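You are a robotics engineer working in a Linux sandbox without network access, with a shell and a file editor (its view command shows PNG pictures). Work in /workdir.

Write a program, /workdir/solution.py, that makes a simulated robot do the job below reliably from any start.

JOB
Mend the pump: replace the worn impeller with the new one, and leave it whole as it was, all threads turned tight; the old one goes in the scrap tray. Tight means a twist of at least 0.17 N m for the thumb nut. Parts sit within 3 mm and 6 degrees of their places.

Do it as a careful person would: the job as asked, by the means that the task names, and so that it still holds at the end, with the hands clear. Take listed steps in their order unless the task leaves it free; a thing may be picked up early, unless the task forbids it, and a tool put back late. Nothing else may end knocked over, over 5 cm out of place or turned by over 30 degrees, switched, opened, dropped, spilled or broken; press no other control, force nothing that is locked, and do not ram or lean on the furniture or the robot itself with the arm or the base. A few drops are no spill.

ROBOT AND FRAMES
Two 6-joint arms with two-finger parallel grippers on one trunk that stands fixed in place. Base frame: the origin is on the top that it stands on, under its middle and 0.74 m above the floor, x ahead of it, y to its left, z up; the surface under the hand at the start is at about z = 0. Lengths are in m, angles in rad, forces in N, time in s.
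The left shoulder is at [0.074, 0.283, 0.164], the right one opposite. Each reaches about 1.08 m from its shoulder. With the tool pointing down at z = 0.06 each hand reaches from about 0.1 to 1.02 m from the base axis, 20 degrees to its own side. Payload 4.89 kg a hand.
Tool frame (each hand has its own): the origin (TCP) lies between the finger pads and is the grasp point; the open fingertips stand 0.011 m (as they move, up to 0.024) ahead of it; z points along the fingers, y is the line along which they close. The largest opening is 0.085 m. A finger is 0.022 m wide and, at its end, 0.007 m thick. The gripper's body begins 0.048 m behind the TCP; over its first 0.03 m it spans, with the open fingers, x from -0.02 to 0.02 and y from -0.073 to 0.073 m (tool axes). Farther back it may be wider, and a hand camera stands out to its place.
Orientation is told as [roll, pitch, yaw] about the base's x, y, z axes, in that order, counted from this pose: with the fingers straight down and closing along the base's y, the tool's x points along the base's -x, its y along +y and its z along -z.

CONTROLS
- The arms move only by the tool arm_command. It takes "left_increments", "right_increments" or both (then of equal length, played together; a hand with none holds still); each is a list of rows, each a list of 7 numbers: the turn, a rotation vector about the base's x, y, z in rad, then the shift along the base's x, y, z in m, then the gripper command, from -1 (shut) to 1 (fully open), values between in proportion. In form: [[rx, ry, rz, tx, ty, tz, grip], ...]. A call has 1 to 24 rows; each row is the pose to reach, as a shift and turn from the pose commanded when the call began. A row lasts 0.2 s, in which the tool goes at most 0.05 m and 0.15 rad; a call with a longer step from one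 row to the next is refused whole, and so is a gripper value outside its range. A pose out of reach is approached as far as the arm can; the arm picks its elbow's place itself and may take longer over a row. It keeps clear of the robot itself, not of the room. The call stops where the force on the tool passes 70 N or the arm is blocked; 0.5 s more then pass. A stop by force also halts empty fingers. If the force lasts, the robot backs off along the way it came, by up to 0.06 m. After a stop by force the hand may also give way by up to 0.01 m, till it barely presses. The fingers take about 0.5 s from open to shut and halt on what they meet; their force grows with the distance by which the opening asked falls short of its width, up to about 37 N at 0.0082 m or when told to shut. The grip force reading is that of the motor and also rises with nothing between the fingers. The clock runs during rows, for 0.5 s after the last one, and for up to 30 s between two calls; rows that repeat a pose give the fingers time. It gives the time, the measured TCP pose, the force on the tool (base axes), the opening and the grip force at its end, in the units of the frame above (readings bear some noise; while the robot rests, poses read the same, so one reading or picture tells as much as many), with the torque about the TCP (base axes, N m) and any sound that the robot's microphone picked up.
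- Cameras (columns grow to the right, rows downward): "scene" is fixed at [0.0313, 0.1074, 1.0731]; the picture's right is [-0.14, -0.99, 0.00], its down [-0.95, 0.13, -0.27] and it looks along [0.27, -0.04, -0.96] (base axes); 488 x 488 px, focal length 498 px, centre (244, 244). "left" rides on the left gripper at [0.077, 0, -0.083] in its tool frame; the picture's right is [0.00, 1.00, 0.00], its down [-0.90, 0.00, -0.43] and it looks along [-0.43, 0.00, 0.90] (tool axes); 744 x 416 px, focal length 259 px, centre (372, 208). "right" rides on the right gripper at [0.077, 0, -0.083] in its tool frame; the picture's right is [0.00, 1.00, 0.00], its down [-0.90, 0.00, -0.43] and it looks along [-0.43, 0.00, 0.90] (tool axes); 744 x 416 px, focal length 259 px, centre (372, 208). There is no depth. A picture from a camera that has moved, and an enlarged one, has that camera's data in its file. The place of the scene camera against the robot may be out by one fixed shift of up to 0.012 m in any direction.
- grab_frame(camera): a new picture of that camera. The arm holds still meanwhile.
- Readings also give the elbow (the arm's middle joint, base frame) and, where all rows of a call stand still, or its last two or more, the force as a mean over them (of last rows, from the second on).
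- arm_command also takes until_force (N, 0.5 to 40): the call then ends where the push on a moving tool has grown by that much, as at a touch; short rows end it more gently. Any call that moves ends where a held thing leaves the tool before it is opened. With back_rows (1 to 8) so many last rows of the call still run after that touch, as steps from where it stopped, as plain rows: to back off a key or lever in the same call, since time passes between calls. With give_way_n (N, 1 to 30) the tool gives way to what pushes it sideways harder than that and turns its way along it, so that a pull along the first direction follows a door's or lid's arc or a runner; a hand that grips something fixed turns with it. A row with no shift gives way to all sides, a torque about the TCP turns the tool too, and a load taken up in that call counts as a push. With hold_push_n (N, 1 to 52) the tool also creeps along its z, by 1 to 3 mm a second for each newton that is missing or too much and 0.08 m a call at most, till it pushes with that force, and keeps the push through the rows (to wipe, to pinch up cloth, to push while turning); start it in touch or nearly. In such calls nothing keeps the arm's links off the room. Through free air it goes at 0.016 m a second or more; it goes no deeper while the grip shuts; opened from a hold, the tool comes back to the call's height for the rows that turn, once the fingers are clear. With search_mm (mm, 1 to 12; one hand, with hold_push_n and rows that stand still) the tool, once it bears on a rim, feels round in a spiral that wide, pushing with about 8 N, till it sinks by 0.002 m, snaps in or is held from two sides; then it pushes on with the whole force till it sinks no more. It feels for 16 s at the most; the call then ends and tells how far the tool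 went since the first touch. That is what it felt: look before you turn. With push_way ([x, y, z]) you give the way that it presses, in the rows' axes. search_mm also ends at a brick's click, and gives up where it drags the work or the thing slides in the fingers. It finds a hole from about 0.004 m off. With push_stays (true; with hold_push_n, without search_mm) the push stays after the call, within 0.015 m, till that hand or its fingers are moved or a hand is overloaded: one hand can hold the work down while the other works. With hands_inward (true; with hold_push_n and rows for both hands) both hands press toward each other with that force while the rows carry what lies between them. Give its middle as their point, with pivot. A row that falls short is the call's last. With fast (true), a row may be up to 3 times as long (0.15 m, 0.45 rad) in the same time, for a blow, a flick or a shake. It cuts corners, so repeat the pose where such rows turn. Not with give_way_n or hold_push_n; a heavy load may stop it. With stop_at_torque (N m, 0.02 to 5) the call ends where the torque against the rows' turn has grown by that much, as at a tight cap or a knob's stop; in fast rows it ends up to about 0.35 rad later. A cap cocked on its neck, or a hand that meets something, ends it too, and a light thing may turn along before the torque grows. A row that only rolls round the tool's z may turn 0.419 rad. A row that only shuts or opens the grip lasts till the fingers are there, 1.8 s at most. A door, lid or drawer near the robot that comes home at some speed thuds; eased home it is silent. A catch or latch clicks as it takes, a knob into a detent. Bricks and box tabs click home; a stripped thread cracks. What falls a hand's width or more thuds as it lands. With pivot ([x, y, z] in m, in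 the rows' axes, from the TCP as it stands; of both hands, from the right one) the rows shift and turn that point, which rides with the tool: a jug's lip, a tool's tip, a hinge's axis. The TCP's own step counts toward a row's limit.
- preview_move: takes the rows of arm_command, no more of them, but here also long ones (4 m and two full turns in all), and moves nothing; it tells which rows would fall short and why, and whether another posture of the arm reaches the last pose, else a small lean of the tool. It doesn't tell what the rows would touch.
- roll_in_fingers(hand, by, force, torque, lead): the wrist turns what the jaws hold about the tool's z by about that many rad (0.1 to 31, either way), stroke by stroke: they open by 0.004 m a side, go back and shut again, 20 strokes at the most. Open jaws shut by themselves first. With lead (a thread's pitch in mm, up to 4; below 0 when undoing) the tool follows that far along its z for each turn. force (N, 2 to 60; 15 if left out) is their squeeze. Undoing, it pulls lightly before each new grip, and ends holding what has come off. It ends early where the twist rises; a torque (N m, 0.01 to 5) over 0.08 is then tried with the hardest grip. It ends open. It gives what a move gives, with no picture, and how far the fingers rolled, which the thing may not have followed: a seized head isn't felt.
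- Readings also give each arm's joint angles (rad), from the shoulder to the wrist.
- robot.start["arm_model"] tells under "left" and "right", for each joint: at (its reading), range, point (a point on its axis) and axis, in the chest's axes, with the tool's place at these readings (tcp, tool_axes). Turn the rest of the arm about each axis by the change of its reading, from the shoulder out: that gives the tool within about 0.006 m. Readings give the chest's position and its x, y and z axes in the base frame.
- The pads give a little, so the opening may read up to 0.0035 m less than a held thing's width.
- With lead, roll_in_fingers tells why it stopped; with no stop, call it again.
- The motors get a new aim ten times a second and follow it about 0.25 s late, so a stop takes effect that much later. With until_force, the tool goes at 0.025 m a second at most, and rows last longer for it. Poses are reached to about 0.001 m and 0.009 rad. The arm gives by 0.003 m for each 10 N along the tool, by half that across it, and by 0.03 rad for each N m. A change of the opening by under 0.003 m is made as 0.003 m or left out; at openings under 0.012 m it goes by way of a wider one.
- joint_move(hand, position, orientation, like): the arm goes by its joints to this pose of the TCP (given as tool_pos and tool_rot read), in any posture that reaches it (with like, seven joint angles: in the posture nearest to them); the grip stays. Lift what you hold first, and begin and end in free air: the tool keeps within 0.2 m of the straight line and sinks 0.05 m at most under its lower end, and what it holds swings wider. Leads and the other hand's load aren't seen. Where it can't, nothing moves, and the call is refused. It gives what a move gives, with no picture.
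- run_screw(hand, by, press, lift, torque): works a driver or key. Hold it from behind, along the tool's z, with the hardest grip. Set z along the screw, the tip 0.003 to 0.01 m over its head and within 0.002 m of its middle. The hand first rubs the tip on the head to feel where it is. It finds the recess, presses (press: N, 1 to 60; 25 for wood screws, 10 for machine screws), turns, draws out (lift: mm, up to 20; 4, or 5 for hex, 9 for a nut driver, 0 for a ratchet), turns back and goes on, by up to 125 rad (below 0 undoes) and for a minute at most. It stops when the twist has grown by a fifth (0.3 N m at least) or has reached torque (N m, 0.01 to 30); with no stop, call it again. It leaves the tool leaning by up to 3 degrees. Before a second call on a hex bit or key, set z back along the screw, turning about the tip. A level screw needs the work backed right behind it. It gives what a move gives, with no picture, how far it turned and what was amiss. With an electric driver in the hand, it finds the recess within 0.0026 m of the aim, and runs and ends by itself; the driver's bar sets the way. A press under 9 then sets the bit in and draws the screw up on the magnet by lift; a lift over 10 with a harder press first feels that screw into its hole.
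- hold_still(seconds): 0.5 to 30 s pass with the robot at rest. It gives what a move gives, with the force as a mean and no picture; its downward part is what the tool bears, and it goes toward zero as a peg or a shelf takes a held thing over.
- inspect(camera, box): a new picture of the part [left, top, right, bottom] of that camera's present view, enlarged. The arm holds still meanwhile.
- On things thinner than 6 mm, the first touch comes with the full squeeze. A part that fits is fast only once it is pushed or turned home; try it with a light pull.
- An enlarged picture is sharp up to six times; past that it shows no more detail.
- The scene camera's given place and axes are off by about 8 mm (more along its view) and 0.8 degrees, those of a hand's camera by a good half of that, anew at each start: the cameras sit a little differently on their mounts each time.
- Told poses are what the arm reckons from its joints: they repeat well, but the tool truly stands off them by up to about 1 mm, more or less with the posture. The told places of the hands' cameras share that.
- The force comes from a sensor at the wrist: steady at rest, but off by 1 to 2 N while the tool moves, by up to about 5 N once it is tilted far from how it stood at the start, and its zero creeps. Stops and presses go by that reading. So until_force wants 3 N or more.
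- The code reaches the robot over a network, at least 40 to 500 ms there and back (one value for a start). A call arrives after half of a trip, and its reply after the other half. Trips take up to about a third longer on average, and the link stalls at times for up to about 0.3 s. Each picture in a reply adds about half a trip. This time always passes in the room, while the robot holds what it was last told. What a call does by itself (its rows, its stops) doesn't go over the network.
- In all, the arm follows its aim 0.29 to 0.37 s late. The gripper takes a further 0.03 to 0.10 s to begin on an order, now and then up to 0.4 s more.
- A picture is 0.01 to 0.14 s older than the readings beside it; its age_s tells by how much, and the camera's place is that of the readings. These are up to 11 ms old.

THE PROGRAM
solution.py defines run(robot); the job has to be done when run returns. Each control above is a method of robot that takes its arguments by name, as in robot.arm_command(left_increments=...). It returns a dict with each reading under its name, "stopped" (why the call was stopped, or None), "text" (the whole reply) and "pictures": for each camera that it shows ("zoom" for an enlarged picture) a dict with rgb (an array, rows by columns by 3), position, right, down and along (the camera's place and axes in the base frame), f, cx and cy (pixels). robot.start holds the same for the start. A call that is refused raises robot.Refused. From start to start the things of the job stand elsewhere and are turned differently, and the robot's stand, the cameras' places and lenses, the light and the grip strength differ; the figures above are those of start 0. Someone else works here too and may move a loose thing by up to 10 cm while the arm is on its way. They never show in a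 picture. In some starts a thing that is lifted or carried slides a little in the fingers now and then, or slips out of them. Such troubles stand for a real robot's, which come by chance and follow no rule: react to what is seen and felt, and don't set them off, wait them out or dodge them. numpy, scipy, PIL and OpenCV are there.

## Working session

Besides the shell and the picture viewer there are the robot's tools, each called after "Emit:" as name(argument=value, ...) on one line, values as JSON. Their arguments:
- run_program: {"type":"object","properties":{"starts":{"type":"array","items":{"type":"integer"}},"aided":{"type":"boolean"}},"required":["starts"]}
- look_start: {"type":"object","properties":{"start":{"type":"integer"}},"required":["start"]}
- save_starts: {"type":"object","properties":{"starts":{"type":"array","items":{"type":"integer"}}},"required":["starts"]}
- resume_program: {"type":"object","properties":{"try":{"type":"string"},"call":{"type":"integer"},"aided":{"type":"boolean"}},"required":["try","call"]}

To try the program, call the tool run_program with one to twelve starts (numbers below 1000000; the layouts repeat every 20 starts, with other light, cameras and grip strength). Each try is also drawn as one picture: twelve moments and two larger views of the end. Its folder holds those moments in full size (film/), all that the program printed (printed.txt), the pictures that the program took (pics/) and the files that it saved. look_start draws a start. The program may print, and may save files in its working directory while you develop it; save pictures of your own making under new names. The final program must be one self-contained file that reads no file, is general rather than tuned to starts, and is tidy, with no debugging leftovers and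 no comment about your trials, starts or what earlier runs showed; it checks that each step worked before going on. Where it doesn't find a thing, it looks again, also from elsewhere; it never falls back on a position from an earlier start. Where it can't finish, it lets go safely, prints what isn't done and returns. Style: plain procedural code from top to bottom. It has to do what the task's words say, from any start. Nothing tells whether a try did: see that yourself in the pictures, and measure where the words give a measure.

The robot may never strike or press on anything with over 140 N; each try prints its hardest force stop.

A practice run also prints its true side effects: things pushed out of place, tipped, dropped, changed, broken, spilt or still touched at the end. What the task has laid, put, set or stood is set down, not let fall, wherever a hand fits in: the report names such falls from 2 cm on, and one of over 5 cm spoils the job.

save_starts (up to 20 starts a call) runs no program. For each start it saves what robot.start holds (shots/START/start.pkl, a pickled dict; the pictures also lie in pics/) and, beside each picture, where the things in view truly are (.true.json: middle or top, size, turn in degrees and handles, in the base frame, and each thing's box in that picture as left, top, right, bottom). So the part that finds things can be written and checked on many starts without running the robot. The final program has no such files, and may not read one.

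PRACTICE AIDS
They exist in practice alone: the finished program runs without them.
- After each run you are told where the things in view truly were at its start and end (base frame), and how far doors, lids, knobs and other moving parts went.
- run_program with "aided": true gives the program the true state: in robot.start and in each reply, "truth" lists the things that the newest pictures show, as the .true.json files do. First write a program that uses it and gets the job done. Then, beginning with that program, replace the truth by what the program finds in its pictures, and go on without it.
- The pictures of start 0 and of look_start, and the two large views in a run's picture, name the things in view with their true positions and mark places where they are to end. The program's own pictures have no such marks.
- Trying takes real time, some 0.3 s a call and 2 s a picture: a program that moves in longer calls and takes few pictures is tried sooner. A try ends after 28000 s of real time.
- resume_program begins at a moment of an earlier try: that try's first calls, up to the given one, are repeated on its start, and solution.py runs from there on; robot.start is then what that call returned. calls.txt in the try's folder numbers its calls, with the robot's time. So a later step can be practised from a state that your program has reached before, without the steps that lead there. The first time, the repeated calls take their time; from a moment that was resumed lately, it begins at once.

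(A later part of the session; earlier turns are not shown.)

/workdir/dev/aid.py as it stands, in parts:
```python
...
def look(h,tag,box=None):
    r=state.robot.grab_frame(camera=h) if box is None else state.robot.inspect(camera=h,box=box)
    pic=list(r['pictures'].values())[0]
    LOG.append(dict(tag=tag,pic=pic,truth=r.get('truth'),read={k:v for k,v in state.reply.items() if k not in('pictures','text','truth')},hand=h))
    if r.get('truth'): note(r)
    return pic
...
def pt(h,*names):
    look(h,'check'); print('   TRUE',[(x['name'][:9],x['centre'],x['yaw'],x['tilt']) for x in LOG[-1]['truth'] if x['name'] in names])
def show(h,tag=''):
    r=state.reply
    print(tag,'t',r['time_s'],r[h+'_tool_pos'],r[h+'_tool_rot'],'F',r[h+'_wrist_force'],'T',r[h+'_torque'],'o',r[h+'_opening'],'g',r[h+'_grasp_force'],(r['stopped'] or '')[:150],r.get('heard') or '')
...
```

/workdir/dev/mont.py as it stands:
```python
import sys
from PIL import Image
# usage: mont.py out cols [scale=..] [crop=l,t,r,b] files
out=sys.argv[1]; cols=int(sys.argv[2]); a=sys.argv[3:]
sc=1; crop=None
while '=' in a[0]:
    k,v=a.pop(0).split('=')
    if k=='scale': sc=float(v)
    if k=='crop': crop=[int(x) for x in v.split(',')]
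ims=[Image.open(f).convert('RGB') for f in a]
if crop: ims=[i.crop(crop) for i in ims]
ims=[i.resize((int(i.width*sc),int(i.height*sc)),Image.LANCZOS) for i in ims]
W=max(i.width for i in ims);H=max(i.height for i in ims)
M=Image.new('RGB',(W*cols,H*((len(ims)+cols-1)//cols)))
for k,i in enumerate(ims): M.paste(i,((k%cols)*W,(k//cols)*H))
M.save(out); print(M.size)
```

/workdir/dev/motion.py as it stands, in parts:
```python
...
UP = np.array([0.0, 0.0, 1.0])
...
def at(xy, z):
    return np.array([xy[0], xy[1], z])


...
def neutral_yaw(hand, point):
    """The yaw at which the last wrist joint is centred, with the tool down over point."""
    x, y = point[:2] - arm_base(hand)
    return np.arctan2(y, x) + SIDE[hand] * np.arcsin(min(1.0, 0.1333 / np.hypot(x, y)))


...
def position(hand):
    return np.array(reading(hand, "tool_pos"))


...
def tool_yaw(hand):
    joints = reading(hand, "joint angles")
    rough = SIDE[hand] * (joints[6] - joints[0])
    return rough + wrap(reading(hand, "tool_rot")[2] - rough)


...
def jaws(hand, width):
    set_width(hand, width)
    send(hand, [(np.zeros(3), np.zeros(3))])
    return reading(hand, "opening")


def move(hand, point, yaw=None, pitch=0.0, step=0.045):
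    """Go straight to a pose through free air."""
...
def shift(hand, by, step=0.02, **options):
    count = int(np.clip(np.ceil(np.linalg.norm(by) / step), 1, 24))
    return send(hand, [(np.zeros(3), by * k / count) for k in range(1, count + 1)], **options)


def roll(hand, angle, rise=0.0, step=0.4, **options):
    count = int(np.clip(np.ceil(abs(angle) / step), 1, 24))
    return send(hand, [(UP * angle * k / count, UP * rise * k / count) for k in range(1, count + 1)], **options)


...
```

```bash
cd /workdir && for s in 5 9 4 6 12 16 3 8; do echo ==== $s; sed -n '1,/^free/p' runs/014_start$s/printed.txt | cut -c1-300; done
```

```text
==== 5
pinch t 75.8 [0.3926, 0.0663, 0.1107] [-0.009, -0.5, -2.737] F [-0.5, 2.2, 0.8] T [-0.22, -0.11, 0.16] o 0.0128 g 44.6  
pull [(-5.2, None), (-9.2, None), (-14.3, None), (-18.2, None), (-0.4, 'pop')]
park t 101.8 [0.5003, -0.5991, 0.0708] [0.003, -0.003, -0.672] F [0.1, 0.3, -0.7] T [-0.05, 0.01, 0.0] o 0.0299 g 44.6  
nut t 139.2 [0.32, 0.0741, 0.1945] [-0.004, 0.003, 0.845] F [0.6, -0.1, 0.2] T [-0.05, -0.06, 0.01] o 0.0229 g 44.9  
pressed t 140.6 [0.3201, 0.0748, 0.1928] [-0.004, -0.002, 0.843] F [-3.1, -4.7, 24.0] T [-0.1, 0.07, -0.08] o 0.0229 g 44.6  
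break [(-0.19, 22.2), (-0.15, 19.8), (-0.14, 19.8), (-0.13, 17.5), (-0.02, 18.7), (-0.06, 15.3), (0.0, 15.6), (-0.05, 14.0), (-0.2, 14.1), (-0.11, 14.7), (-0.05, 14.2), (-0.03, 13.1)]
   TRUE [('roof cool', [0.34, 0.043, 0.083], -67.0, 0), ('thumb nut', [0.32, 0.074, 0.167], -35.0, 0), ('thumb nut', [0.348, 0.008, 0.167], -67.0, 0)]
nut t 161.7 [0.3484, 0.0082, 0.1942] [0.005, -0.002, 0.719] F [-0.4, 0.8, 0.1] T [-0.02, 0.01, -0.01] o 0.0224 g 44.9  
break [(-0.21, 0.5), (-0.15, -0.2), (-0.17, 0.8), (-0.11, 0.5), (-0.04, 0.2), (-0.08, 0.2), (-0.07, -0.1), (-0.03, 0.7), (-0.06, 0.0), (-0.03, 0.4), (-0.03, 0.0), (-0.02, -0.5)]
   TRUE [('roof cool', [0.339, 0.043, 0.083], -66.0, 0), ('thumb nut', [0.319, 0.073, 0.167], -34.0, 0), ('thumb nut', [0.348, 0.008, 0.167], -13.0, 0)]
free t 255.8 [0.3485, 0.0074, 0.2048] [0.0, 0.001, -2.763] F [0.1, 0.2, -0.9] T [-0.02, 0.01, -0.01] o 0.0224 g 45.0  
==== 9
pinch t 81.4 [0.6179, -0.1099, 0.1105] [0.002, -0.497, 0.869] F [-0.5, 1.0, 1.5] T [-0.28, 0.12, 0.13] o 0.0128 g 59.9  
pull [(-1.1, None), (-4.4, None), (-10.0, None), (-13.0, None), (-19.2, None), (-20.9, None), (0.3, 'pop')]
park t 111.1 [0.5005, 0.6004, 0.0702] [0.001, 0.003, 0.675] F [0.0, -0.6, -0.2] T [0.1, 0.0, 0.01] o 0.0299 g 59.4  
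nut t 153.6 [0.685, -0.0854, 0.1945] [-0.005, -0.003, -0.508] F [-1.2, -3.0, 1.1] T [0.34, -0.22, 0.02] o 0.0224 g 59.4  
pressed t 155.2 [0.6849, -0.0853, 0.1945] [-0.005, -0.011, -0.506] F [-2.6, -2.9, 21.9] T [0.22, -0.07, 0.1] o 0.0224 g 59.7  
break [(-0.11, 22.0), (-0.25, 21.6), (-0.23, 19.7), (-0.18, 20.4), (-0.2, 20.4), (-0.18, 20.2), (-0.15, 20.8), (-0.14, 20.4), (0.04, 21.0), (-0.04, 21.4), (-0.02, 20.4), (-0.03, 20.8)]
   TRUE [('roof cool', [0.654, -0.067, 0.083], 140.0, 0), ('thumb nut', [0.685, -0.085, 0.167], -172.0, 0), ('thumb nut', [0.63, -0.039, 0.167], 140.0, 0)]
nut t 178.0 [0.6303, -0.0388, 0.1935] [-0.005, -0.004, -0.491] F [-0.5, 0.1, 0.4] T [-0.03, -0.07, 0.02] o 0.0224 g 59.3  
break [(-0.19, 0.2), (-0.21, 0.4), (-0.17, 0.0), (-0.12, 0.7), (-0.15, 0.7), (-0.14, 0.6), (-0.11, 0.8), (-0.08, 0.5), (-0.03, 1.2), (-0.01, 0.6), (-0.02, 0.6), (-0.02, 1.0)]
   TRUE [('roof cool', [0.653, -0.067, 0.083], 140.0, 0), ('thumb nut', [0.685, -0.085, 0.167], -172.0, 0), ('thumb nut', [0.63, -0.039, 0.167], -169.0, 0)]
free t 275.5 [0.6296, -0.039, 0.2047] [0.002, 0.003, 2.309] F [-0.2, -0.4, 0.0] T [0.06, -0.01, -0.01] o 0.0224 g 59.3  
==== 4
pinch t 85.6 [0.2605, 0.0845, 0.1104] [0.005, -0.503, -3.107] F [1.3, -0.3, 0.4] T [-0.06, 0.03, 0.1] o 0.0128 g 44.7  
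pull [(-1.9, None), (-5.4, None), (-12.2, None), (-15.6, None), (-1.2, 'pop')]
park t 115.3 [0.5006, 0.5995, 0.0834] [0.0, -0.002, 0.669] F [-0.1, -0.2, 0.6] T [0.09, -0.04, 0.0] o 0.0301 g 45.0 stopped in row 9 (left hand): the force on the tool changed by as much as was asked; the commanded pose now lies on the row's line, as far along as th 
nut t 160.5 [0.1956, 0.1191, 0.1946] [0.002, -0.002, -0.729] F [-0.4, 0.0, 0.6] T [0.04, 0.0, 0.0] o 0.0224 g 44.9  
pressed t 162.2 [0.1961, 0.1188, 0.1922] [0.002, -0.005, -0.731] F [-3.4, 3.2, 25.3] T [0.16, 0.09, -0.02] o 0.0224 g 44.0  
break [(-0.18, 24.2), (-0.28, 22.9), (-0.22, 21.1), (-0.2, 21.1), (-0.19, 21.4), (-0.11, 20.8), (-0.13, 20.7), (-0.11, 21.0), (-0.06, 20.8), (-0.03, 20.5), (-0.03, 20.8), (-0.03, 21.2)]
   TRUE [('roof cool', [0.203, 0.083, 0.083], -88.0, 0), ('thumb nut', [0.196, 0.119, 0.167], -38.0, 0), ('thumb nut', [0.198, 0.047, 0.167], -88.0, 0)]
nut t 187.8 [0.1976, 0.0487, 0.194] [0.002, 0.005, -0.871] F [-0.4, -1.4, 0.3] T [0.03, 0.09, 0.01] o 0.0227 g 44.4  
break [(-0.12, 0.1), (-0.11, -0.4), (-0.18, 0.0), (-0.13, 0.3), (-0.19, -0.2), (-0.17, -0.5), (-0.11, 0.0), (-0.1, 0.2), (-0.06, 0.0), (-0.05, -0.5), (-0.04, -0.3), (-0.02, 0.1)]
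   TRUE [('roof cool', [0.203, 0.084, 0.083], -87.0, 0), ('thumb nut', [0.195, 0.12, 0.167], -37.0, 0), ('thumb nut', [0.199, 0.048, 0.167], -42.0, 0)]
free t 293.1 [0.1987, 0.0478, 0.2046] [0.005, 0.002, 1.927] F [-0.2, -0.5, -0.8] T [0.08, -0.03, -0.01] o 0.0224 g 44.8  
==== 6
pinch t 83.8 [0.3789, 0.0173, 0.1106] [-0.005, -0.501, 2.414] F [2.3, 1.7, 0.0] T [-0.08, -0.11, -0.02] o 0.0128 g 37.4  
pull [(-3.6, None), (-8.5, None), (-13.2, None), (-0.5, 'pop')]
park t 109.5 [0.5001, 0.5992, 0.0834] [0.002, -0.003, 0.669] F [-0.6, -0.7, 1.0] T [0.13, -0.1, 0.01] o 0.0301 g 37.7 stopped in row 8 (left hand): the force on the tool changed by as much as was asked; the commanded pose now lies on the row's line, as far along as th 
nut t 157.3 [0.3549, 0.0871, 0.1949] [0.005, -0.006, -0.546] F [-2.0, -3.4, 0.6] T [0.13, -0.15, -0.06] o 0.0224 g 37.8  
pressed t 158.9 [0.3556, 0.0868, 0.192] [0.004, -0.009, -0.541] F [-3.9, 0.9, 23.0] T [0.04, -0.08, 0.15] o 0.0224 g 38.1  
break [(-0.08, 20.4), (-0.14, 19.8), (-0.23, 18.7), (-0.24, 17.3), (-0.2, 16.9), (-0.18, 17.1), (-0.17, 17.1), (-0.14, 17.4), (-0.07, 14.7), (-0.03, 14.5), (-0.01, 14.2), (-0.01, 14.1)]
   TRUE [('roof cool', [0.336, 0.056, 0.083], -132.0, 0), ('thumb nut', [0.356, 0.087, 0.167], -87.0, 0), ('thumb nut', [0.307, 0.034, 0.167], -132.0, 0)]
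nut t 180.7 [0.3077, 0.0349, 0.1938] [-0.004, -0.002, -0.703] F [-3.2, -2.6, -0.2] T [0.09, -0.2, 0.0] o 0.0227 g 37.9  
break [(-0.19, 0.2), (-0.12, 0.3), (-0.13, 0.1), (-0.1, 0.9), (-0.09, 0.3), (-0.16, 0.1), (-0.18, 0.5), (-0.16, 0.6), (-0.1, 0.5), (-0.04, -0.4), (-0.02, -0.5), (-0.01, -0.1)]
   TRUE [('roof cool', [0.337, 0.058, 0.083], -132.0, 0), ('thumb nut', [0.356, 0.089, 0.167], -86.0, 0), ('thumb nut', [0.308, 0.035, 0.167], -93.0, 0)]
free t 286.0 [0.3111, 0.0348, 0.2162] [-0.019, 0.003, 2.088] F [-0.9, -1.0, -0.8] T [0.15, -0.13, 0.0] o 0.0 g 30.9 stopped in row 1 (left hand): the held thing left the tool; the commanded pose is now the measured one 
==== 12
pinch t 95.2 [0.2363, 0.0271, 0.1102] [0.003, -0.499, -2.828] F [1.5, 1.9, 3.8] T [-0.02, 0.14, 0.17] o 0.0129 g 58.6  
pull [(-2.4, None), (-5.6, None), (-11.9, None), (-16.4, None), (-0.6, 'pop')]
park t 130.4 [0.4999, -0.5992, 0.0701] [0.001, -0.002, -0.674] F [0.0, 0.1, 0.0] T [0.0, -0.01, 0.01] o 0.03 g 58.4  
nut t 183.9 [0.165, 0.0412, 0.1937] [0.0, 0.007, 1.061] F [0.5, 0.0, -0.3] T [-0.01, -0.06, -0.02] o 0.0224 g 59.0  
pressed t 185.8 [0.1648, 0.0415, 0.1932] [0.0, 0.002, 1.065] F [-2.9, -6.0, 28.9] T [-0.19, 0.02, 0.19] o 0.0224 g 58.8  
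break [(-0.07, 27.2), (-0.21, 27.0), (-0.25, 25.6), (-0.22, 25.9), (-0.2, 26.0), (-0.16, 26.0), (-0.14, 26.2), (-0.1, 25.2), (-0.05, 25.3), (-0.03, 25.3), (-0.01, 23.0), (-0.01, 23.1)]
   TRUE [('roof cool', [0.182, 0.009, 0.083], -72.0, 0), ('thumb nut', [0.165, 0.041, 0.167], -23.0, 0), ('thumb nut', [0.187, -0.027, 0.167], -72.0, 0)]
nut t 217.3 [0.1871, -0.0275, 0.1943] [-0.002, 0.002, 0.92] F [1.0, -1.7, -0.1] T [0.0, -0.11, 0.05] o 0.0228 g 58.5  
break [(-0.16, 0.2), (-0.12, 0.9), (-0.08, 1.1), (-0.12, 0.9), (-0.2, 1.1), (-0.15, 0.6), (-0.15, 0.3), (-0.12, 0.6), (-0.07, 0.5), (-0.03, -0.6), (-0.01, 0.3), (-0.01, 0.0)]
   TRUE [('roof cool', [0.182, 0.009, 0.083], -72.0, 0), ('thumb nut', [0.164, 0.041, 0.167], -23.0, 0), ('thumb nut', [0.187, -0.027, 0.167], -29.0, 0)]
free t 337.0 [0.1875, -0.0271, 0.2051] [0.002, 0.0, -2.561] F [2.6, -0.5, -0.6] T [0.05, -0.06, 0.01] o 0.0224 g 58.8  
==== 16
pinch t 87.6 [0.3848, 0.007, 0.111] [0.002, -0.495, 2.952] F [0.1, -2.7, 0.6] T [0.04, -0.24, 0.11] o 0.0127 g 59.7  
pull [(-3.0, None), (-6.3, None), (-12.7, None), (-15.9, None), (-21.2, None), (-23.6, None), (-25.5, None), (-0.6, 'pop')]
park t 120.5 [0.5001, 0.5996, 0.0845] [0.003, -0.002, 0.672] F [0.1, -0.4, 0.7] T [0.02, -0.01, 0.0] o 0.03 g 60.1 stopped in row 7 (left hand): the force on the tool changed by as much as was asked; the commanded pose now lies on the row's line, as far along as th 
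nut t 170.8 [0.3302, 0.0541, 0.1944] [0.007, 0.002, -0.632] F [-1.7, -0.5, 0.2] T [0.16, -0.09, -0.15] o 0.0228 g 59.7  
pressed t 172.6 [0.3302, 0.0541, 0.1943] [0.007, 0.0, -0.632] F [-6.5, 4.9, 30.2] T [0.14, 0.23, 0.07] o 0.0228 g 59.7  
break [(-0.01, 29.0), (0.01, 26.9), (-0.03, 26.3), (-0.16, 23.9), (-0.15, 23.9), (-0.25, 24.5), (-0.2, 24.8), (-0.2, 25.4), (-0.11, 25.5), (-0.05, 25.6), (-0.05, 25.4), (-0.01, 24.4)]
   TRUE [('roof cool', [0.329, 0.018, 0.083], -101.0, 0), ('thumb nut', [0.33, 0.054, 0.167], -60.0, 0), ('thumb nut', [0.316, -0.016, 0.167], -101.0, 0)]
nut t 196.4 [0.316, -0.0161, 0.1941] [0.002, -0.005, -0.778] F [0.1, -0.3, 0.0] T [-0.04, 0.0, 0.01] o 0.0228 g 59.7  
break [(-0.22, 0.0), (-0.18, -0.1), (-0.15, -0.1), (-0.08, 0.2), (-0.09, 0.1), (-0.07, -0.2), (-0.02, 0.9), (-0.02, 0.3), (-0.02, 0.1), (0.0, -0.2), (-0.01, 0.4), (-0.02, -0.1)]
   TRUE [('roof cool', [0.329, 0.018, 0.083], -100.0, 0), ('thumb nut', [0.329, 0.054, 0.167], -60.0, 0), ('thumb nut', [0.316, -0.016, 0.167], -47.0, 0)]
free t 302.6 [0.3162, -0.0158, 0.2056] [0.0, 0.002, 2.028] F [-0.2, -0.3, -0.5] T [0.04, -0.03, 0.0] o 0.0228 g 59.3  
==== 3
pinch t 85.9 [0.5678, -0.1701, 0.1102] [-0.004, -0.494, 1.4] F [0.3, -1.3, 0.4] T [0.07, 0.06, 0.03] o 0.0128 g 67.7  
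pull [(0.0, None), (-5.3, None), (-6.5, None), (-14.8, None), (-19.7, None), (-22.0, None), (0.1, 'pop')]
park t 115.6 [0.5004, 0.5996, 0.0704] [0.0, 0.002, 0.677] F [-0.1, -0.4, -0.2] T [0.05, -0.01, 0.04] o 0.0301 g 67.5  
nut t 161.0 [0.614, -0.1139, 0.1942] [-0.005, -0.002, -0.59] F [0.2, -0.6, 0.6] T [0.21, -0.13, 0.11] o 0.0227 g 68.4  
pressed t 162.7 [0.614, -0.1139, 0.1942] [-0.005, -0.005, -0.588] F [-3.9, 2.2, 23.2] T [0.05, 0.12, 0.09] o 0.0227 g 68.0  
break [(-0.03, 22.1), (0.01, 22.4), (-0.06, 20.9), (-0.18, 20.9), (-0.24, 20.7), (-0.21, 21.1), (-0.2, 21.2), (-0.14, 21.2), (-0.06, 20.9), (-0.02, 20.1), (-0.01, 20.7), (-0.01, 20.3)]
   TRUE [('roof cool', [0.578, -0.114, 0.083], 170.0, 0), ('thumb nut', [0.614, -0.114, 0.167], -147.0, 0), ('thumb nut', [0.543, -0.102, 0.167], 170.0, 0)]
nut t 187.9 [0.5432, -0.1022, 0.1944] [0.005, 0.004, -0.641] F [-0.2, 0.1, 0.0] T [-0.03, -0.02, 0.03] o 0.0227 g 67.4  
break [(-0.21, 0.3), (-0.17, 0.0), (-0.16, 0.6), (-0.14, -0.1), (-0.13, -0.2), (-0.07, 0.4), (-0.08, 0.6), (-0.05, 0.3), (-0.02, 0.7), (-0.01, 0.4), (-0.01, 0.5), (0.0, 0.9)]
   TRUE [('roof cool', [0.577, -0.114, 0.083], 170.0, 0), ('thumb nut', [0.614, -0.114, 0.167], -147.0, 0), ('thumb nut', [0.543, -0.102, 0.167], -138.0, 0)]
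free t 293.6 [0.5428, -0.1024, 0.205] [0.003, -0.002, 2.162] F [0.3, -1.1, -1.5] T [0.01, -0.03, 0.01] o 0.0227 g 67.8  
==== 8
pinch t 69.9 [0.6648, 0.0157, 0.1106] [-0.005, -0.508, -1.127] F [1.8, -0.2, 1.4] T [0.2, 0.06, -0.03] o 0.013 g 55.1  
pull [(-2.6, None), (-4.4, None), (-7.6, None), (-9.5, None), (-13.3, None), (-15.6, None), (-19.1, None), (-20.8, None), (-23.1, None), (-24.1, None), (-26.0, None), (-0.4, 'pop')]
park t 101.3 [0.5002, -0.6001, 0.0832] [0.004, -0.001, -0.676] F [0.6, 0.0, 0.5] T [0.0, 0.09, 0.02] o 0.0299 g 54.7 stopped in row 9 (right hand): the force on the tool changed by as much as was asked; the commanded pose now lies on the row's line, as far along as t 
nut t 141.3 [0.6568, -0.0568, 0.1945] [-0.002, 0.0, 0.354] F [1.8, 0.5, 0.1] T [0.36, 0.26, -0.05] o 0.0227 g 54.3  
pressed t 142.9 [0.6568, -0.0568, 0.1944] [-0.002, -0.003, 0.354] F [-4.7, -2.6, 24.0] T [0.06, 0.26, -0.02] o 0.0227 g 54.4  
break [(-0.24, 24.7), (-0.24, 24.5), (-0.2, 24.5), (-0.18, 24.5), (-0.15, 24.2), (-0.12, 24.6), (-0.1, 24.4), (-0.09, 24.4), (-0.05, 24.9), (-0.02, 24.2), (-0.01, 24.5), (-0.02, 24.1)]
   TRUE [('roof cool', [0.687, -0.036, 0.083], 25.0, 0), ('thumb nut', [0.657, -0.057, 0.167], 77.0, 0), ('thumb nut', [0.723, -0.026, 0.167], 25.0, 0)]
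nut t 164.5 [0.7236, -0.0256, 0.1937] [-0.004, 0.0, 0.365] F [0.3, 0.6, 0.0] T [-0.06, 0.06, -0.01] o 0.0227 g 54.4  
break [(-0.22, -0.2), (-0.14, 0.5), (-0.16, -0.2), (-0.12, -0.2), (-0.08, 0.1), (-0.1, -0.4), (-0.06, 0.0), (-0.04, 0.3), (-0.02, 0.1), (0.01, -0.1), (-0.01, 0.0), (-0.02, -0.1)]
   TRUE [('roof cool', [0.687, -0.036, 0.083], 25.0, 0), ('thumb nut', [0.657, -0.057, 0.167], 77.0, 0), ('thumb nut', [0.723, -0.026, 0.167], 77.0, 0)]
free t 260.8 [0.7232, -0.0258, 0.2054] [0.0, 0.0, -3.122] F [0.2, 0.0, -0.8] T [0.0, 0.03, 0.0] o 0.0227 g 55.0  
```

```bash
cd /workdir && ls runs/014_start6/film; sed -n '105,150p' runs/014_start6/calls.txt | tr '\n' ';'; python3 dev/mont.py /tmp/m.png 3 scale=0.8 $(ls runs/014_start6/film/*.png | sed -n '4,9p')
```

```text
00_0s.png
01_28s.png
02_48s.png
03_68s.png
04_94s.png
05_122s.png
06_155s.png
07_194s.png
08_245s.png
09_289s.png
10_360s.png
11_440s.png
105 179.5 s arm_command;106 180.7 s arm_command;107 181.6 s arm_command;108 182.6 s arm_command;109 183.6 s arm_command;110 184.6 s arm_command;111 185.6 s arm_command;112 186.6 s arm_command;113 187.6 s arm_command;114 188.5 s arm_command;115 189.5 s arm_command;116 190.5 s arm_command;117 191.5 s arm_command;118 192.5 s arm_command;119 192.7 s grab_frame;120 194.4 s arm_command;121 195.4 s arm_command;122 197.0 s arm_command;123 199.8 s arm_command;124 200.8 s arm_command;125 202.0 s arm_command;126 205.5 s arm_command;127 207.1 s arm_command;128 210.9 s arm_command;129 211.9 s arm_command;130 213.1 s arm_command;131 216.7 s arm_command;132 218.3 s arm_command;133 221.9 s arm_command;134 222.9 s arm_command;135 224.1 s arm_command;136 227.7 s arm_command;137 229.8 s arm_command;138 233.3 s arm_command;139 234.4 s arm_command;140 235.6 s arm_command;141 239.2 s arm_command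;142 240.8 s arm_command;143 244.6 s arm_command;144 245.6 s arm_command;145 246.8 s arm_command;146 250.3 s arm_command;147 252.4 s arm_command;148 256.0 s arm_command;149 257.1 s arm_command;150 258.2 s arm_command;(1536, 640)
```

View /tmp/m.png

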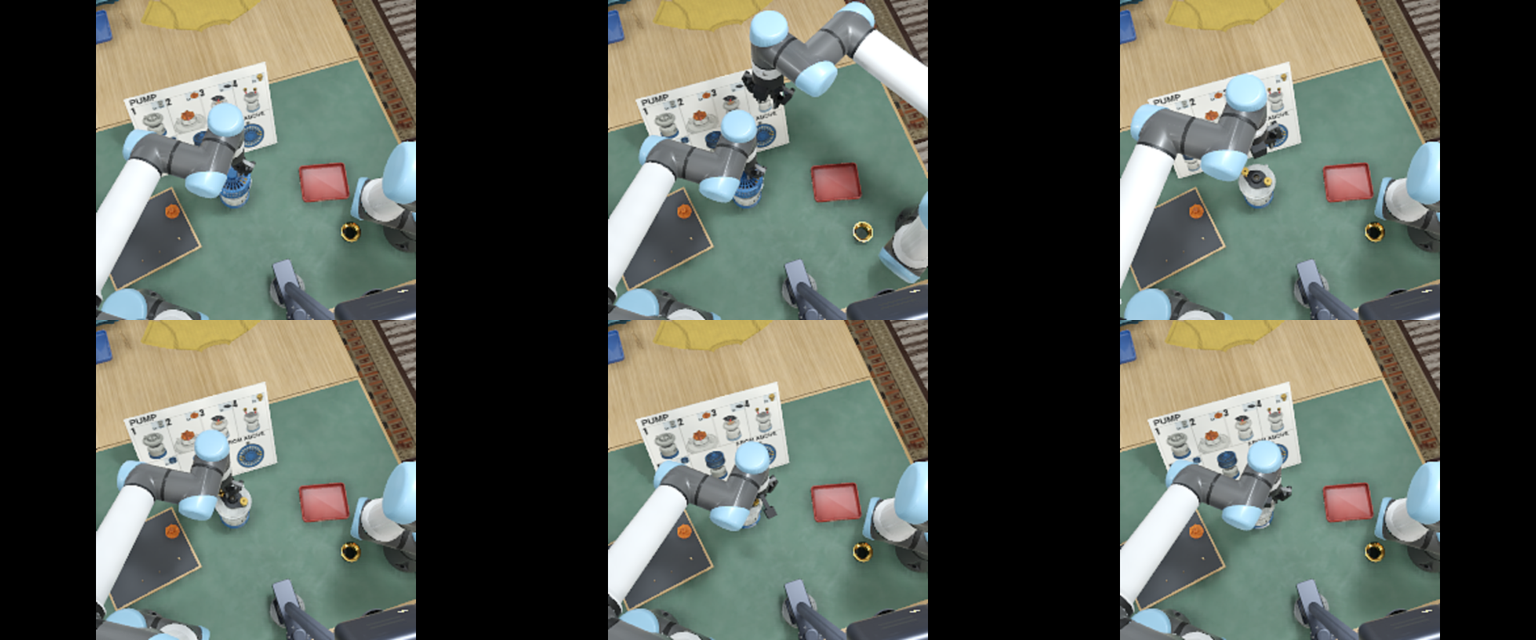

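```bash
cd /workdir && cat > dev/eG.py <<'EOF'
def job(robot):
    h='left'; look(h,'x'); n=min([np.array(x['centre']) for x in T['nuts']],key=lambda q:np.linalg.norm(q-position(h))); f=neutral_yaw(h,n); print(n)
    for i in range(8):
        jaws(h,0.032); roll(h,f-2.8-tool_yaw(h)); move(h,at(n,0.194+0.00089*i)); jaws(h,0); show(h,'g'); roll(h,5.6,0.00089); show(h,'s'); pt(h,'roof cooler pump','thumb nut')
    shift(h,UP*0.004); show(h,'free'); pt(h,'roof cooler pump','thumb nut','pump cover')
EOF
cat dev/motion.py dev/aid.py dev/eG.py > solution.py
```

```text
(no output)
```

Emit:
resume_program(try="014_start6", call=121, aided=true)

```text
start 6: the program ran to its end; ended at 285 s after 51 calls; force stops 0; side effects: cp nut1 is still touched; picture: runs/015_start6/film.png
truly, at the start (base frame, m): roof cooler pump middle [0.336, 0.056, 0.083], turned -132.0 degrees; new impeller middle [0.335, 0.263, 0.021], turned -171.0 degrees; pump cover middle [0.331, 0.06, 0.159], turned -132.0 degrees; thumb nut middle [0.355, 0.087, 0.167], turned -132.0 degrees; thumb nut middle [0.307, 0.034, 0.167], turned -132.0 degrees; pump strainer middle [0.331, 0.06, 0.167], turned -132.0 degrees; scrap top [0.279, -0.224, 0.004], turned -103.0 degrees; pump leaflet middle [0.557, 0.082, 0.133], turned -90.0 degrees; scrap tray middle [0.279, -0.224, 0.011], turned -103.0 degrees
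truly, at the end (base frame, m): roof cooler pump middle [0.336, 0.058, 0.083], turned -132.0 degrees; new impeller middle [0.335, 0.263, 0.021], turned -171.0 degrees; pump cover middle [0.332, 0.062, 0.159], turned -132.0 degrees; thumb nut middle [0.356, 0.089, 0.167], turned -87.0 degrees; thumb nut middle [0.308, 0.036, 0.176], turned -45.0 degrees; pump strainer middle [0.5, 0.6, 0.036], turned -51.0 degrees; worn impeller middle [0.332, 0.062, 0.149], turned -132.0 degrees; scrap top [0.279, -0.224, 0.004], turned -103.0 degrees; pump leaflet middle [0.557, 0.082, 0.133], turned -90.0 degrees; scrap tray middle [0.279, -0.224, 0.011], turned -103.0 degrees; spares board middle [0.283, 0.362, 0.01], turned -80.0 degrees; teapot crown middle [0.1, -0.24, 0.018], turned -84.0 degrees
, 0.1968] [0.0, 0.007, 2.103] F [-1.1, -0.9, 0.3] T [0.14, -0.15, -0.01] o 0.0227 g 37.6  
   TRUE [('roof cool', [0.337, 0.058, 0.083], -132.0, 0), ('thumb nut', [0.356, 0.089, 0.167], -86.0, 0), ('thumb nut', [0.308, 0.035, 0.169], 150.0, 0)]
g t 234.7 [0.308, 0.0348, 0.197] [0.002, 0.002, 2.773] F [-2.4, -4.0, -0.6] T [0.06, -0.19, 0.03] o 0.0227 g 38.7  
s t 238.3 [0.3078, 0.0348, 0.1973] [0.002, 0.009, 2.096] F [-1.9, -4.7, -0.7] T [0.13, -0.15, -0.02] o 0.0224 g 37.7  
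   TRUE [('roof cool', [0.337, 0.058, 0.083], -132.0, 0), ('thumb nut', [0.356, 0.089, 0.167], -87.0, 0), ('thumb nut', [0.308, 0.035, 0.17], 111.0, 0)]
g t 245.8 [0.3075, 0.0347, 0.1979] [0.003, -0.005, 2.777] F [-2.2, -2.8, 0.5] T [0.04, -0.1, 0.0] o 0.0224 g 37.8  
s t 249.4 [0.3078, 0.0348, 0.1987] [0.002, -0.004, 2.1] F [-4.2, 0.4, 3.2] T [0.17, -0.06, -0.03] o 0.0224 g 38.2  
   TRUE [('roof cool', [0.337, 0.058, 0.083], -132.0, 0), ('thumb nut', [0.356, 0.089, 0.167], -87.0, 0), ('thumb nut', [0.308, 0.035, 0.171], 72.0, 0)]
g t 257.3 [0.3072, 0.0349, 0.199] [0.0, 0.0, 2.771] F [-1.6, -0.8, 0.0] T [0.06, -0.19, 0.01] o 0.0227 g 37.4  
s t 260.9 [0.3074, 0.035, 0.1997] [0.0, 0.0, 2.088] F [-1.2, -0.8, -0.7] T [0.1, -0.1, -0.01] o 0.0227 g 38.0  
   TRUE [('roof cool', [0.337, 0.058, 0.083], -132.0, 0), ('thumb nut', [0.356, 0.089, 0.167], -87.0, 0), ('thumb nut', [0.308, 0.035, 0.171], 34.0, 0)]
g t 268.7 [0.3072, 0.0349, 0.1993] [-0.002, 0.005, 2.779] F [-2.5, -3.9, 0.3] T [0.06, -0.17, 0.01] o 0.0227 g 37.6  
s t 272.3 [0.3075, 0.035, 0.2009] [-0.004, 0.0, 2.095] F [-1.4, -0.6, -0.6] T [0.1, -0.15, 0.0] o 0.0227 g 37.2  
   TRUE [('roof cool', [0.336, 0.058, 0.083], -132.0, 0), ('thumb nut', [0.356, 0.089, 0.167], -87.0, 0), ('thumb nut', [0.308, 0.035, 0.173], -6.0, 0)]
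g t 279.6 [0.3086, 0.0357, 0.2011] [-0.004, 0.002, 2.782] F [-1.0, -1.2, -0.3] T [0.05, -0.14, 0.01] o 0.0224 g 37.9  
s t 283.2 [0.3084, 0.0348, 0.2013] [0.003, 0.002, 2.105] F [-0.9, -0.6, -0.7] T [0.1, -0.16, 0.01] o 0.0224 g 37.8  
   TRUE [('roof cool', [0.336, 0.058, 0.083], -132.0, 0), ('thumb nut', [0.356, 0.089, 0.167], -87.0, 0), ('thumb nut', [0.308, 0.036, 0.172], -45.0, 2)]
free t 284.4 [0.3081, 0.0349, 0.2052] [0.004, 0.002, 2.101] F [-1.0, -0.7, -0.7] T [0.1, -0.16, 0.02] o 0.0224 g 37.5  
   TRUE [('roof cool', [0.336, 0.058, 0.083], -132.0, 0), ('pump cove', [0.332, 0.062, 0.159], -132.0, 0), ('thumb nut', [0.356, 0.089, 0.167], -87.0, 0), ('thumb nut', [0.308, 0.036, 0.176], -45.0, 2)]
.
.
.
```

```bash
cd /workdir && sed -n '150,168p' runs/014_start6/calls.txt; head -c 600 runs/015_start6/printed.txt; python3 dev/mont.py /tmp/m.png 3 scale=3 crop=220,150,400,330 runs/014_start6/film/0{7,8,9}*.png
```

```text
150 258.2 s arm_command
151 261.8 s arm_command
152 263.9 s arm_command
153 267.7 s arm_command
154 268.7 s arm_command
155 269.9 s arm_command
156 273.5 s arm_command
157 274.9 s arm_command
158 278.7 s arm_command
159 279.6 s arm_command
160 280.8 s arm_command
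161 284.9 s arm_command
162 286.0 s arm_command
163 287.0 s arm_command
164 287.2 s grab_frame
165 287.5 s grab_frame
166 289.1 s arm_command
167 290.1 s arm_command
168 291.1 s arm_command
[0.308 0.035 0.167]
g t 201.7 [0.3081, 0.0347, 0.1941] [0.005, 0.0, 2.777] F [-3.0, -2.6, 0.2] T [-0.02, -0.27, 0.03] o 0.0224 g 38.0  
s t 205.3 [0.3079, 0.0348, 0.1949] [0.003, 0.005, 2.101] F [-1.2, -1.2, -0.4] T [0.14, -0.16, -0.02] o 0.0224 g 37.5  
   TRUE [('roof cool', [0.337, 0.058, 0.083], -132.0, 0), ('thumb nut', [0.356, 0.089, 0.167], -86.0, 0), ('thumb nut', [0.308, 0.035, 0.168], -132.0, 0)]
g t 212.8 [0.3078, 0.0349, 0.1954] [0.005, 0.002, 2.777] F [-2.1, -2.6, 0.3] T [0.02, -0.12, 0.01] o 0.0227 g 38.1  
s t 216.4 [0.3081, 0.0348, 0.1964] [0.004, 0.0, 2.091] F [-0.9, -1.0, -0.(1620, 540)
```

View /tmp/m.png

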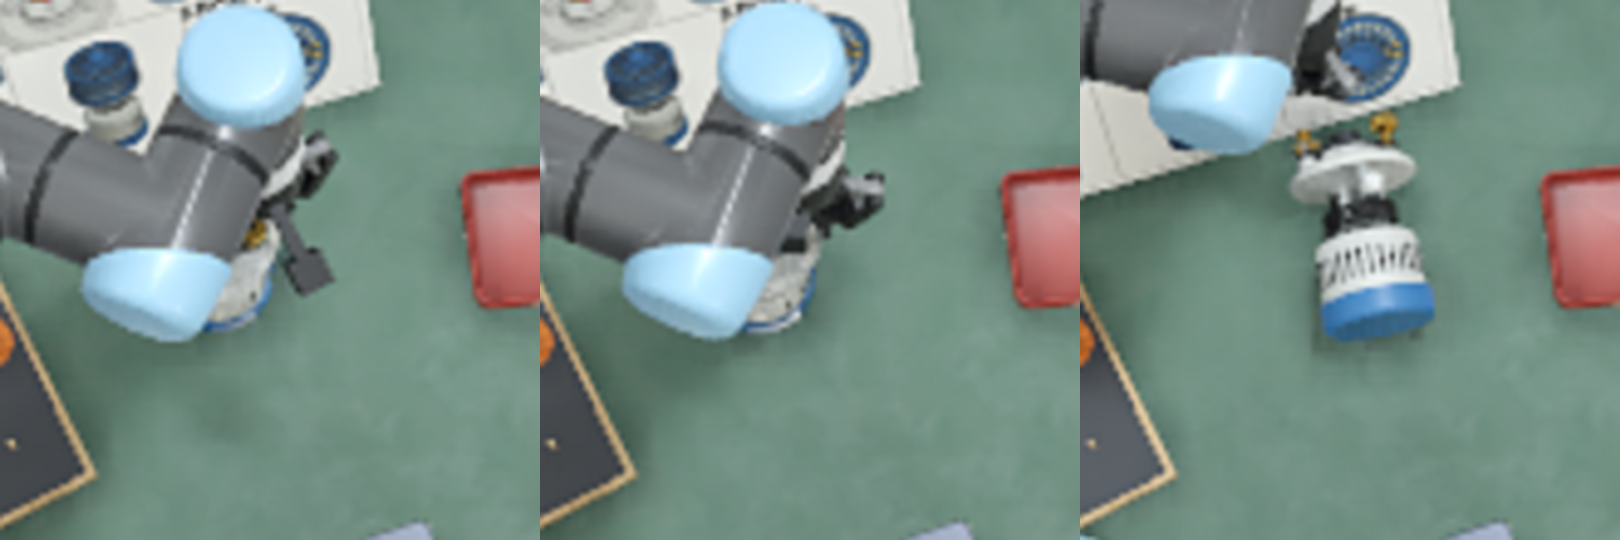

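```bash
cd /workdir && cat > dev/eG.py <<'EOF'
def job(robot):
    h='left'; show(h,'g'); pt(h,'roof cooler pump','thumb nut'); look(h,'z',[292,170,452,330])
    for i in range(7):
        roll(h,0.8,0.00089/7); show(h,'s'); pt(h,'roof cooler pump','thumb nut')
EOF
cat dev/motion.py dev/aid.py dev/eG.py > solution.py
```

```text
(no output)
```

Emit:
resume_program(try="014_start6", call=160, aided=true)

```text
start 6: the program ran to its end; ended at 292 s after 16 calls; force stops 0; side effects: cp nut1 is still touched; picture: runs/016_start6/film.png
truly, at the start (base frame, m): roof cooler pump middle [0.336, 0.056, 0.083], turned -132.0 degrees; new impeller middle [0.335, 0.263, 0.021], turned -171.0 degrees; pump cover middle [0.331, 0.06, 0.159], turned -132.0 degrees; thumb nut middle [0.355, 0.087, 0.167], turned -132.0 degrees; thumb nut middle [0.307, 0.034, 0.167], turned -132.0 degrees; pump strainer middle [0.331, 0.06, 0.167], turned -132.0 degrees; scrap top [0.279, -0.224, 0.004], turned -103.0 degrees; pump leaflet middle [0.557, 0.082, 0.133], turned -90.0 degrees; scrap tray middle [0.279, -0.224, 0.011], turned -103.0 degrees
truly, at the end (base frame, m): roof cooler pump middle [0.254, 0.019, 0.098], turned 78.0 degrees; new impeller middle [0.335, 0.263, 0.021], turned -171.0 degrees; pump cover middle [0.299, 0.003, 0.158], turned 78.0 degrees; thumb nut middle [0.295, -0.034, 0.161], turned 121.0 degrees; thumb nut middle [0.312, 0.035, 0.173], turned 153.0 degrees; pump strainer middle [0.5, 0.6, 0.036], turned -51.0 degrees; worn impeller middle [0.294, 0.005, 0.15], turned 77.0 degrees; scrap top [0.279, -0.224, 0.004], turned -103.0 degrees; pump leaflet middle [0.557, 0.082, 0.133], turned -90.0 degrees; scrap tray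 middle [0.279, -0.224, 0.011], turned -103.0 degrees; spares board middle [0.283, 0.362, 0.01], turned -80.0 degrees; teapot crown middle [0.1, -0.24, 0.018], turned -84.0 degrees
g t 280.8 [0.3073, 0.0344, 0.2005] [-0.004, 0.0, 2.779] F [-3.2, -4.7, -0.2] T [0.23, -0.2, 0.01] o 0.0227 g 37.8  
   TRUE [('roof cool', [0.334, 0.057, 0.084], -133.0, 1), ('thumb nut', [0.354, 0.089, 0.167], -87.0, 1), ('thumb nut', [0.306, 0.036, 0.173], -25.0, 1)]
s t 282.6 [0.3092, 0.0361, 0.2005] [-0.004, 0.012, -2.707] F [2.7, 1.5, 0.0] T [0.3, -0.31, -0.14] o 0.0224 g 38.1  
   TRUE [('roof cool', [0.33, 0.074, 0.086], -102.0, 4), ('thumb nut', [0.326, 0.108, 0.172], -57.0, 4), ('thumb nut', [0.31, 0.037, 0.173], 7.0, 4)]
s t 284.1 [0.3088, 0.0364, 0.2009] [0.002, 0.004, -1.915] F [0.1, 3.3, 0.5] T [0.27, -0.24, -0.13] o 0.0224 g 38.4  
   TRUE [('roof cool', [0.3, 0.085, 0.09], -57.0, 9), ('thumb nut', [0.271, 0.1, 0.176], -12.0, 9), ('thumb nut', [0.31, 0.039, 0.173], 51.0, 9)]
s t 285.6 [0.3091, 0.0366, 0.2012] [0.012, 0.009, -1.11] F [0.6, 3.1, 2.5] T [0.37, -0.43, -0.2] o 0.0227 g 37.8  
   TRUE [('roof cool', [0.269, 0.075, 0.094], -12.0, 15), ('thumb nut', [0.238, 0.055, 0.178], 32.0, 15), ('thumb nut', [0.309, 0.04, 0.174], 97.0, 15)]
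s t 287.1 [0.309, 0.0366, 0.2017] [0.016, 0.0, -0.313] F [0.3, 4.4, 3.2] T [0.63, -0.23, -0.3] o 0.024 g 37.4  
   TRUE [('roof cool', [0.251, 0.051, 0.096], 32.0, 21), ('thumb nut', [0.244, 0.003, 0.175], 74.0, 21), ('thumb nut', [0.306, 0.04, 0.174], 141.0, 21)]
s t 288.5 [0.3086, 0.0361, 0.2039] [0.014, -0.004, 0.485] F [-1.8, 1.9, 7.4] T [0.67, 0.15, -0.2] o 0.0253 g 38.0  
   TRUE [('roof cool', [0.248, 0.025, 0.098], 71.0, 29), ('thumb nut', [0.278, -0.029, 0.166], 114.0, 29), ('thumb nut', [0.304, 0.038, 0.176], -176.0, 29)]
s t 290.6 [0.3124, 0.0344, 0.2141] [-0.021, -0.002, 1.299] F [-0.5, -0.5, 2.3] T [0.07, -0.18, 0.03] o 0.0 g 30.8 stopped in row 2 (left hand): the held thing left the tool; the commanded pose is now the measured one 
   TRUE [('roof cool', [0.255, 0.019, 0.098], 78.0, 33), ('thumb nut', [0.295, -0.034, 0.161], 121.0, 33), ('thumb nut', [0.312, 0.035, 0.173], 147.0, 33)]
s t 292.1 [0.3124, 0.0348, 0.2142] [-0.023, 0.0, 2.103] F [-0.8, -0.1, 2.8] T [0.08, -0.29, 0.01] o 0.0 g 31.0  
   TRUE [('roof cool', [0.254, 0.019, 0.098], 78.0, 33), ('thumb nut', [0.295, -0.034, 0.161], 121.0, 33), ('thumb nut', [0.312, 0.035, 0.173], 153.0, 33)]
.
.
.
```

```bash
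cd /workdir && cat runs/016_start6/printed.txt | cut -c1-260
```

```text
g t 280.8 [0.3073, 0.0344, 0.2005] [-0.004, 0.0, 2.779] F [-3.2, -4.7, -0.2] T [0.23, -0.2, 0.01] o 0.0227 g 37.8  
   TRUE [('roof cool', [0.334, 0.057, 0.084], -133.0, 1), ('thumb nut', [0.354, 0.089, 0.167], -87.0, 1), ('thumb nut', [0.306, 0.036, 0.173], -25.0, 1)]
s t 282.6 [0.3092, 0.0361, 0.2005] [-0.004, 0.012, -2.707] F [2.7, 1.5, 0.0] T [0.3, -0.31, -0.14] o 0.0224 g 38.1  
   TRUE [('roof cool', [0.33, 0.074, 0.086], -102.0, 4), ('thumb nut', [0.326, 0.108, 0.172], -57.0, 4), ('thumb nut', [0.31, 0.037, 0.173], 7.0, 4)]
s t 284.1 [0.3088, 0.0364, 0.2009] [0.002, 0.004, -1.915] F [0.1, 3.3, 0.5] T [0.27, -0.24, -0.13] o 0.0224 g 38.4  
   TRUE [('roof cool', [0.3, 0.085, 0.09], -57.0, 9), ('thumb nut', [0.271, 0.1, 0.176], -12.0, 9), ('thumb nut', [0.31, 0.039, 0.173], 51.0, 9)]
s t 285.6 [0.3091, 0.0366, 0.2012] [0.012, 0.009, -1.11] F [0.6, 3.1, 2.5] T [0.37, -0.43, -0.2] o 0.0227 g 37.8  
   TRUE [('roof cool', [0.269, 0.075, 0.094], -12.0, 15), ('thumb nut', [0.238, 0.055, 0.178], 32.0, 15), ('thumb nut', [0.309, 0.04, 0.174], 97.0, 15)]
s t 287.1 [0.309, 0.0366, 0.2017] [0.016, 0.0, -0.313] F [0.3, 4.4, 3.2] T [0.63, -0.23, -0.3] o 0.024 g 37.4  
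   TRUE [('roof cool', [0.251, 0.051, 0.096], 32.0, 21), ('thumb nut', [0.244, 0.003, 0.175], 74.0, 21), ('thumb nut', [0.306, 0.04, 0.174], 141.0, 21)]
s t 288.5 [0.3086, 0.0361, 0.2039] [0.014, -0.004, 0.485] F [-1.8, 1.9, 7.4] T [0.67, 0.15, -0.2] o 0.0253 g 38.0  
   TRUE [('roof cool', [0.248, 0.025, 0.098], 71.0, 29), ('thumb nut', [0.278, -0.029, 0.166], 114.0, 29), ('thumb nut', [0.304, 0.038, 0.176], -176.0, 29)]
s t 290.6 [0.3124, 0.0344, 0.2141] [-0.021, -0.002, 1.299] F [-0.5, -0.5, 2.3] T [0.07, -0.18, 0.03] o 0.0 g 30.8 stopped in row 2 (left hand): the held thing left the tool; the commanded pose is now the measured one 
   TRUE [('roof cool', [0.255, 0.019, 0.098], 78.0, 33), ('thumb nut', [0.295, -0.034, 0.161], 121.0, 33), ('thumb nut', [0.312, 0.035, 0.173], 147.0, 33)]
s t 292.1 [0.3124, 0.0348, 0.2142] [-0.023, 0.0, 2.103] F [-0.8, -0.1, 2.8] T [0.08, -0.29, 0.01] o 0.0 g 31.0  
   TRUE [('roof cool', [0.254, 0.019, 0.098], 78.0, 33), ('thumb nut', [0.295, -0.034, 0.161], 121.0, 33), ('thumb nut', [0.312, 0.035, 0.173], 153.0, 33)]
.
.
.
```

```bash
cd /workdir && cat > dev/ex.py <<'EOF'
import pickle,cv2,numpy as np,sys,os,glob
def load(run): return pickle.load(open('/workdir/runs/%s/log.pkl'%run,'rb'))
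def mont(ims,cols,out='/tmp/m.png',scale=1):
    ims=[np.dstack([i]*3) if i.ndim==2 else i for i in ims]
    ims=[cv2.resize(np.clip(i,0,255).astype(np.uint8),None,fx=scale,fy=scale,interpolation=cv2.INTER_AREA if scale<1 else cv2.INTER_CUBIC) for i in ims]
    H=max(i.shape[0] for i in ims);W=max(i.shape[1] for i in ims)
    M=np.zeros((H*((len(ims)+cols-1)//cols),W*cols,3),np.uint8)
    for k,i in enumerate(ims): M[k//cols*H:k//cols*H+i.shape[0],k%cols*W:k%cols*W+i.shape[1]]=i
    cv2.imwrite(out,M[...,::-1]); print(M.shape)
EOF
python3 -c "
import sys; sys.path.insert(0,'dev')
from ex import *
ims=[]
for r in ('014_start6','014_start9','013_start11'):
    ims+=[e['pic']['rgb'] for e in load(r) if e['tag']=='survey']
mont(ims,3,scale=0.7)
"
```

```text
(1746, 1563, 3)
```

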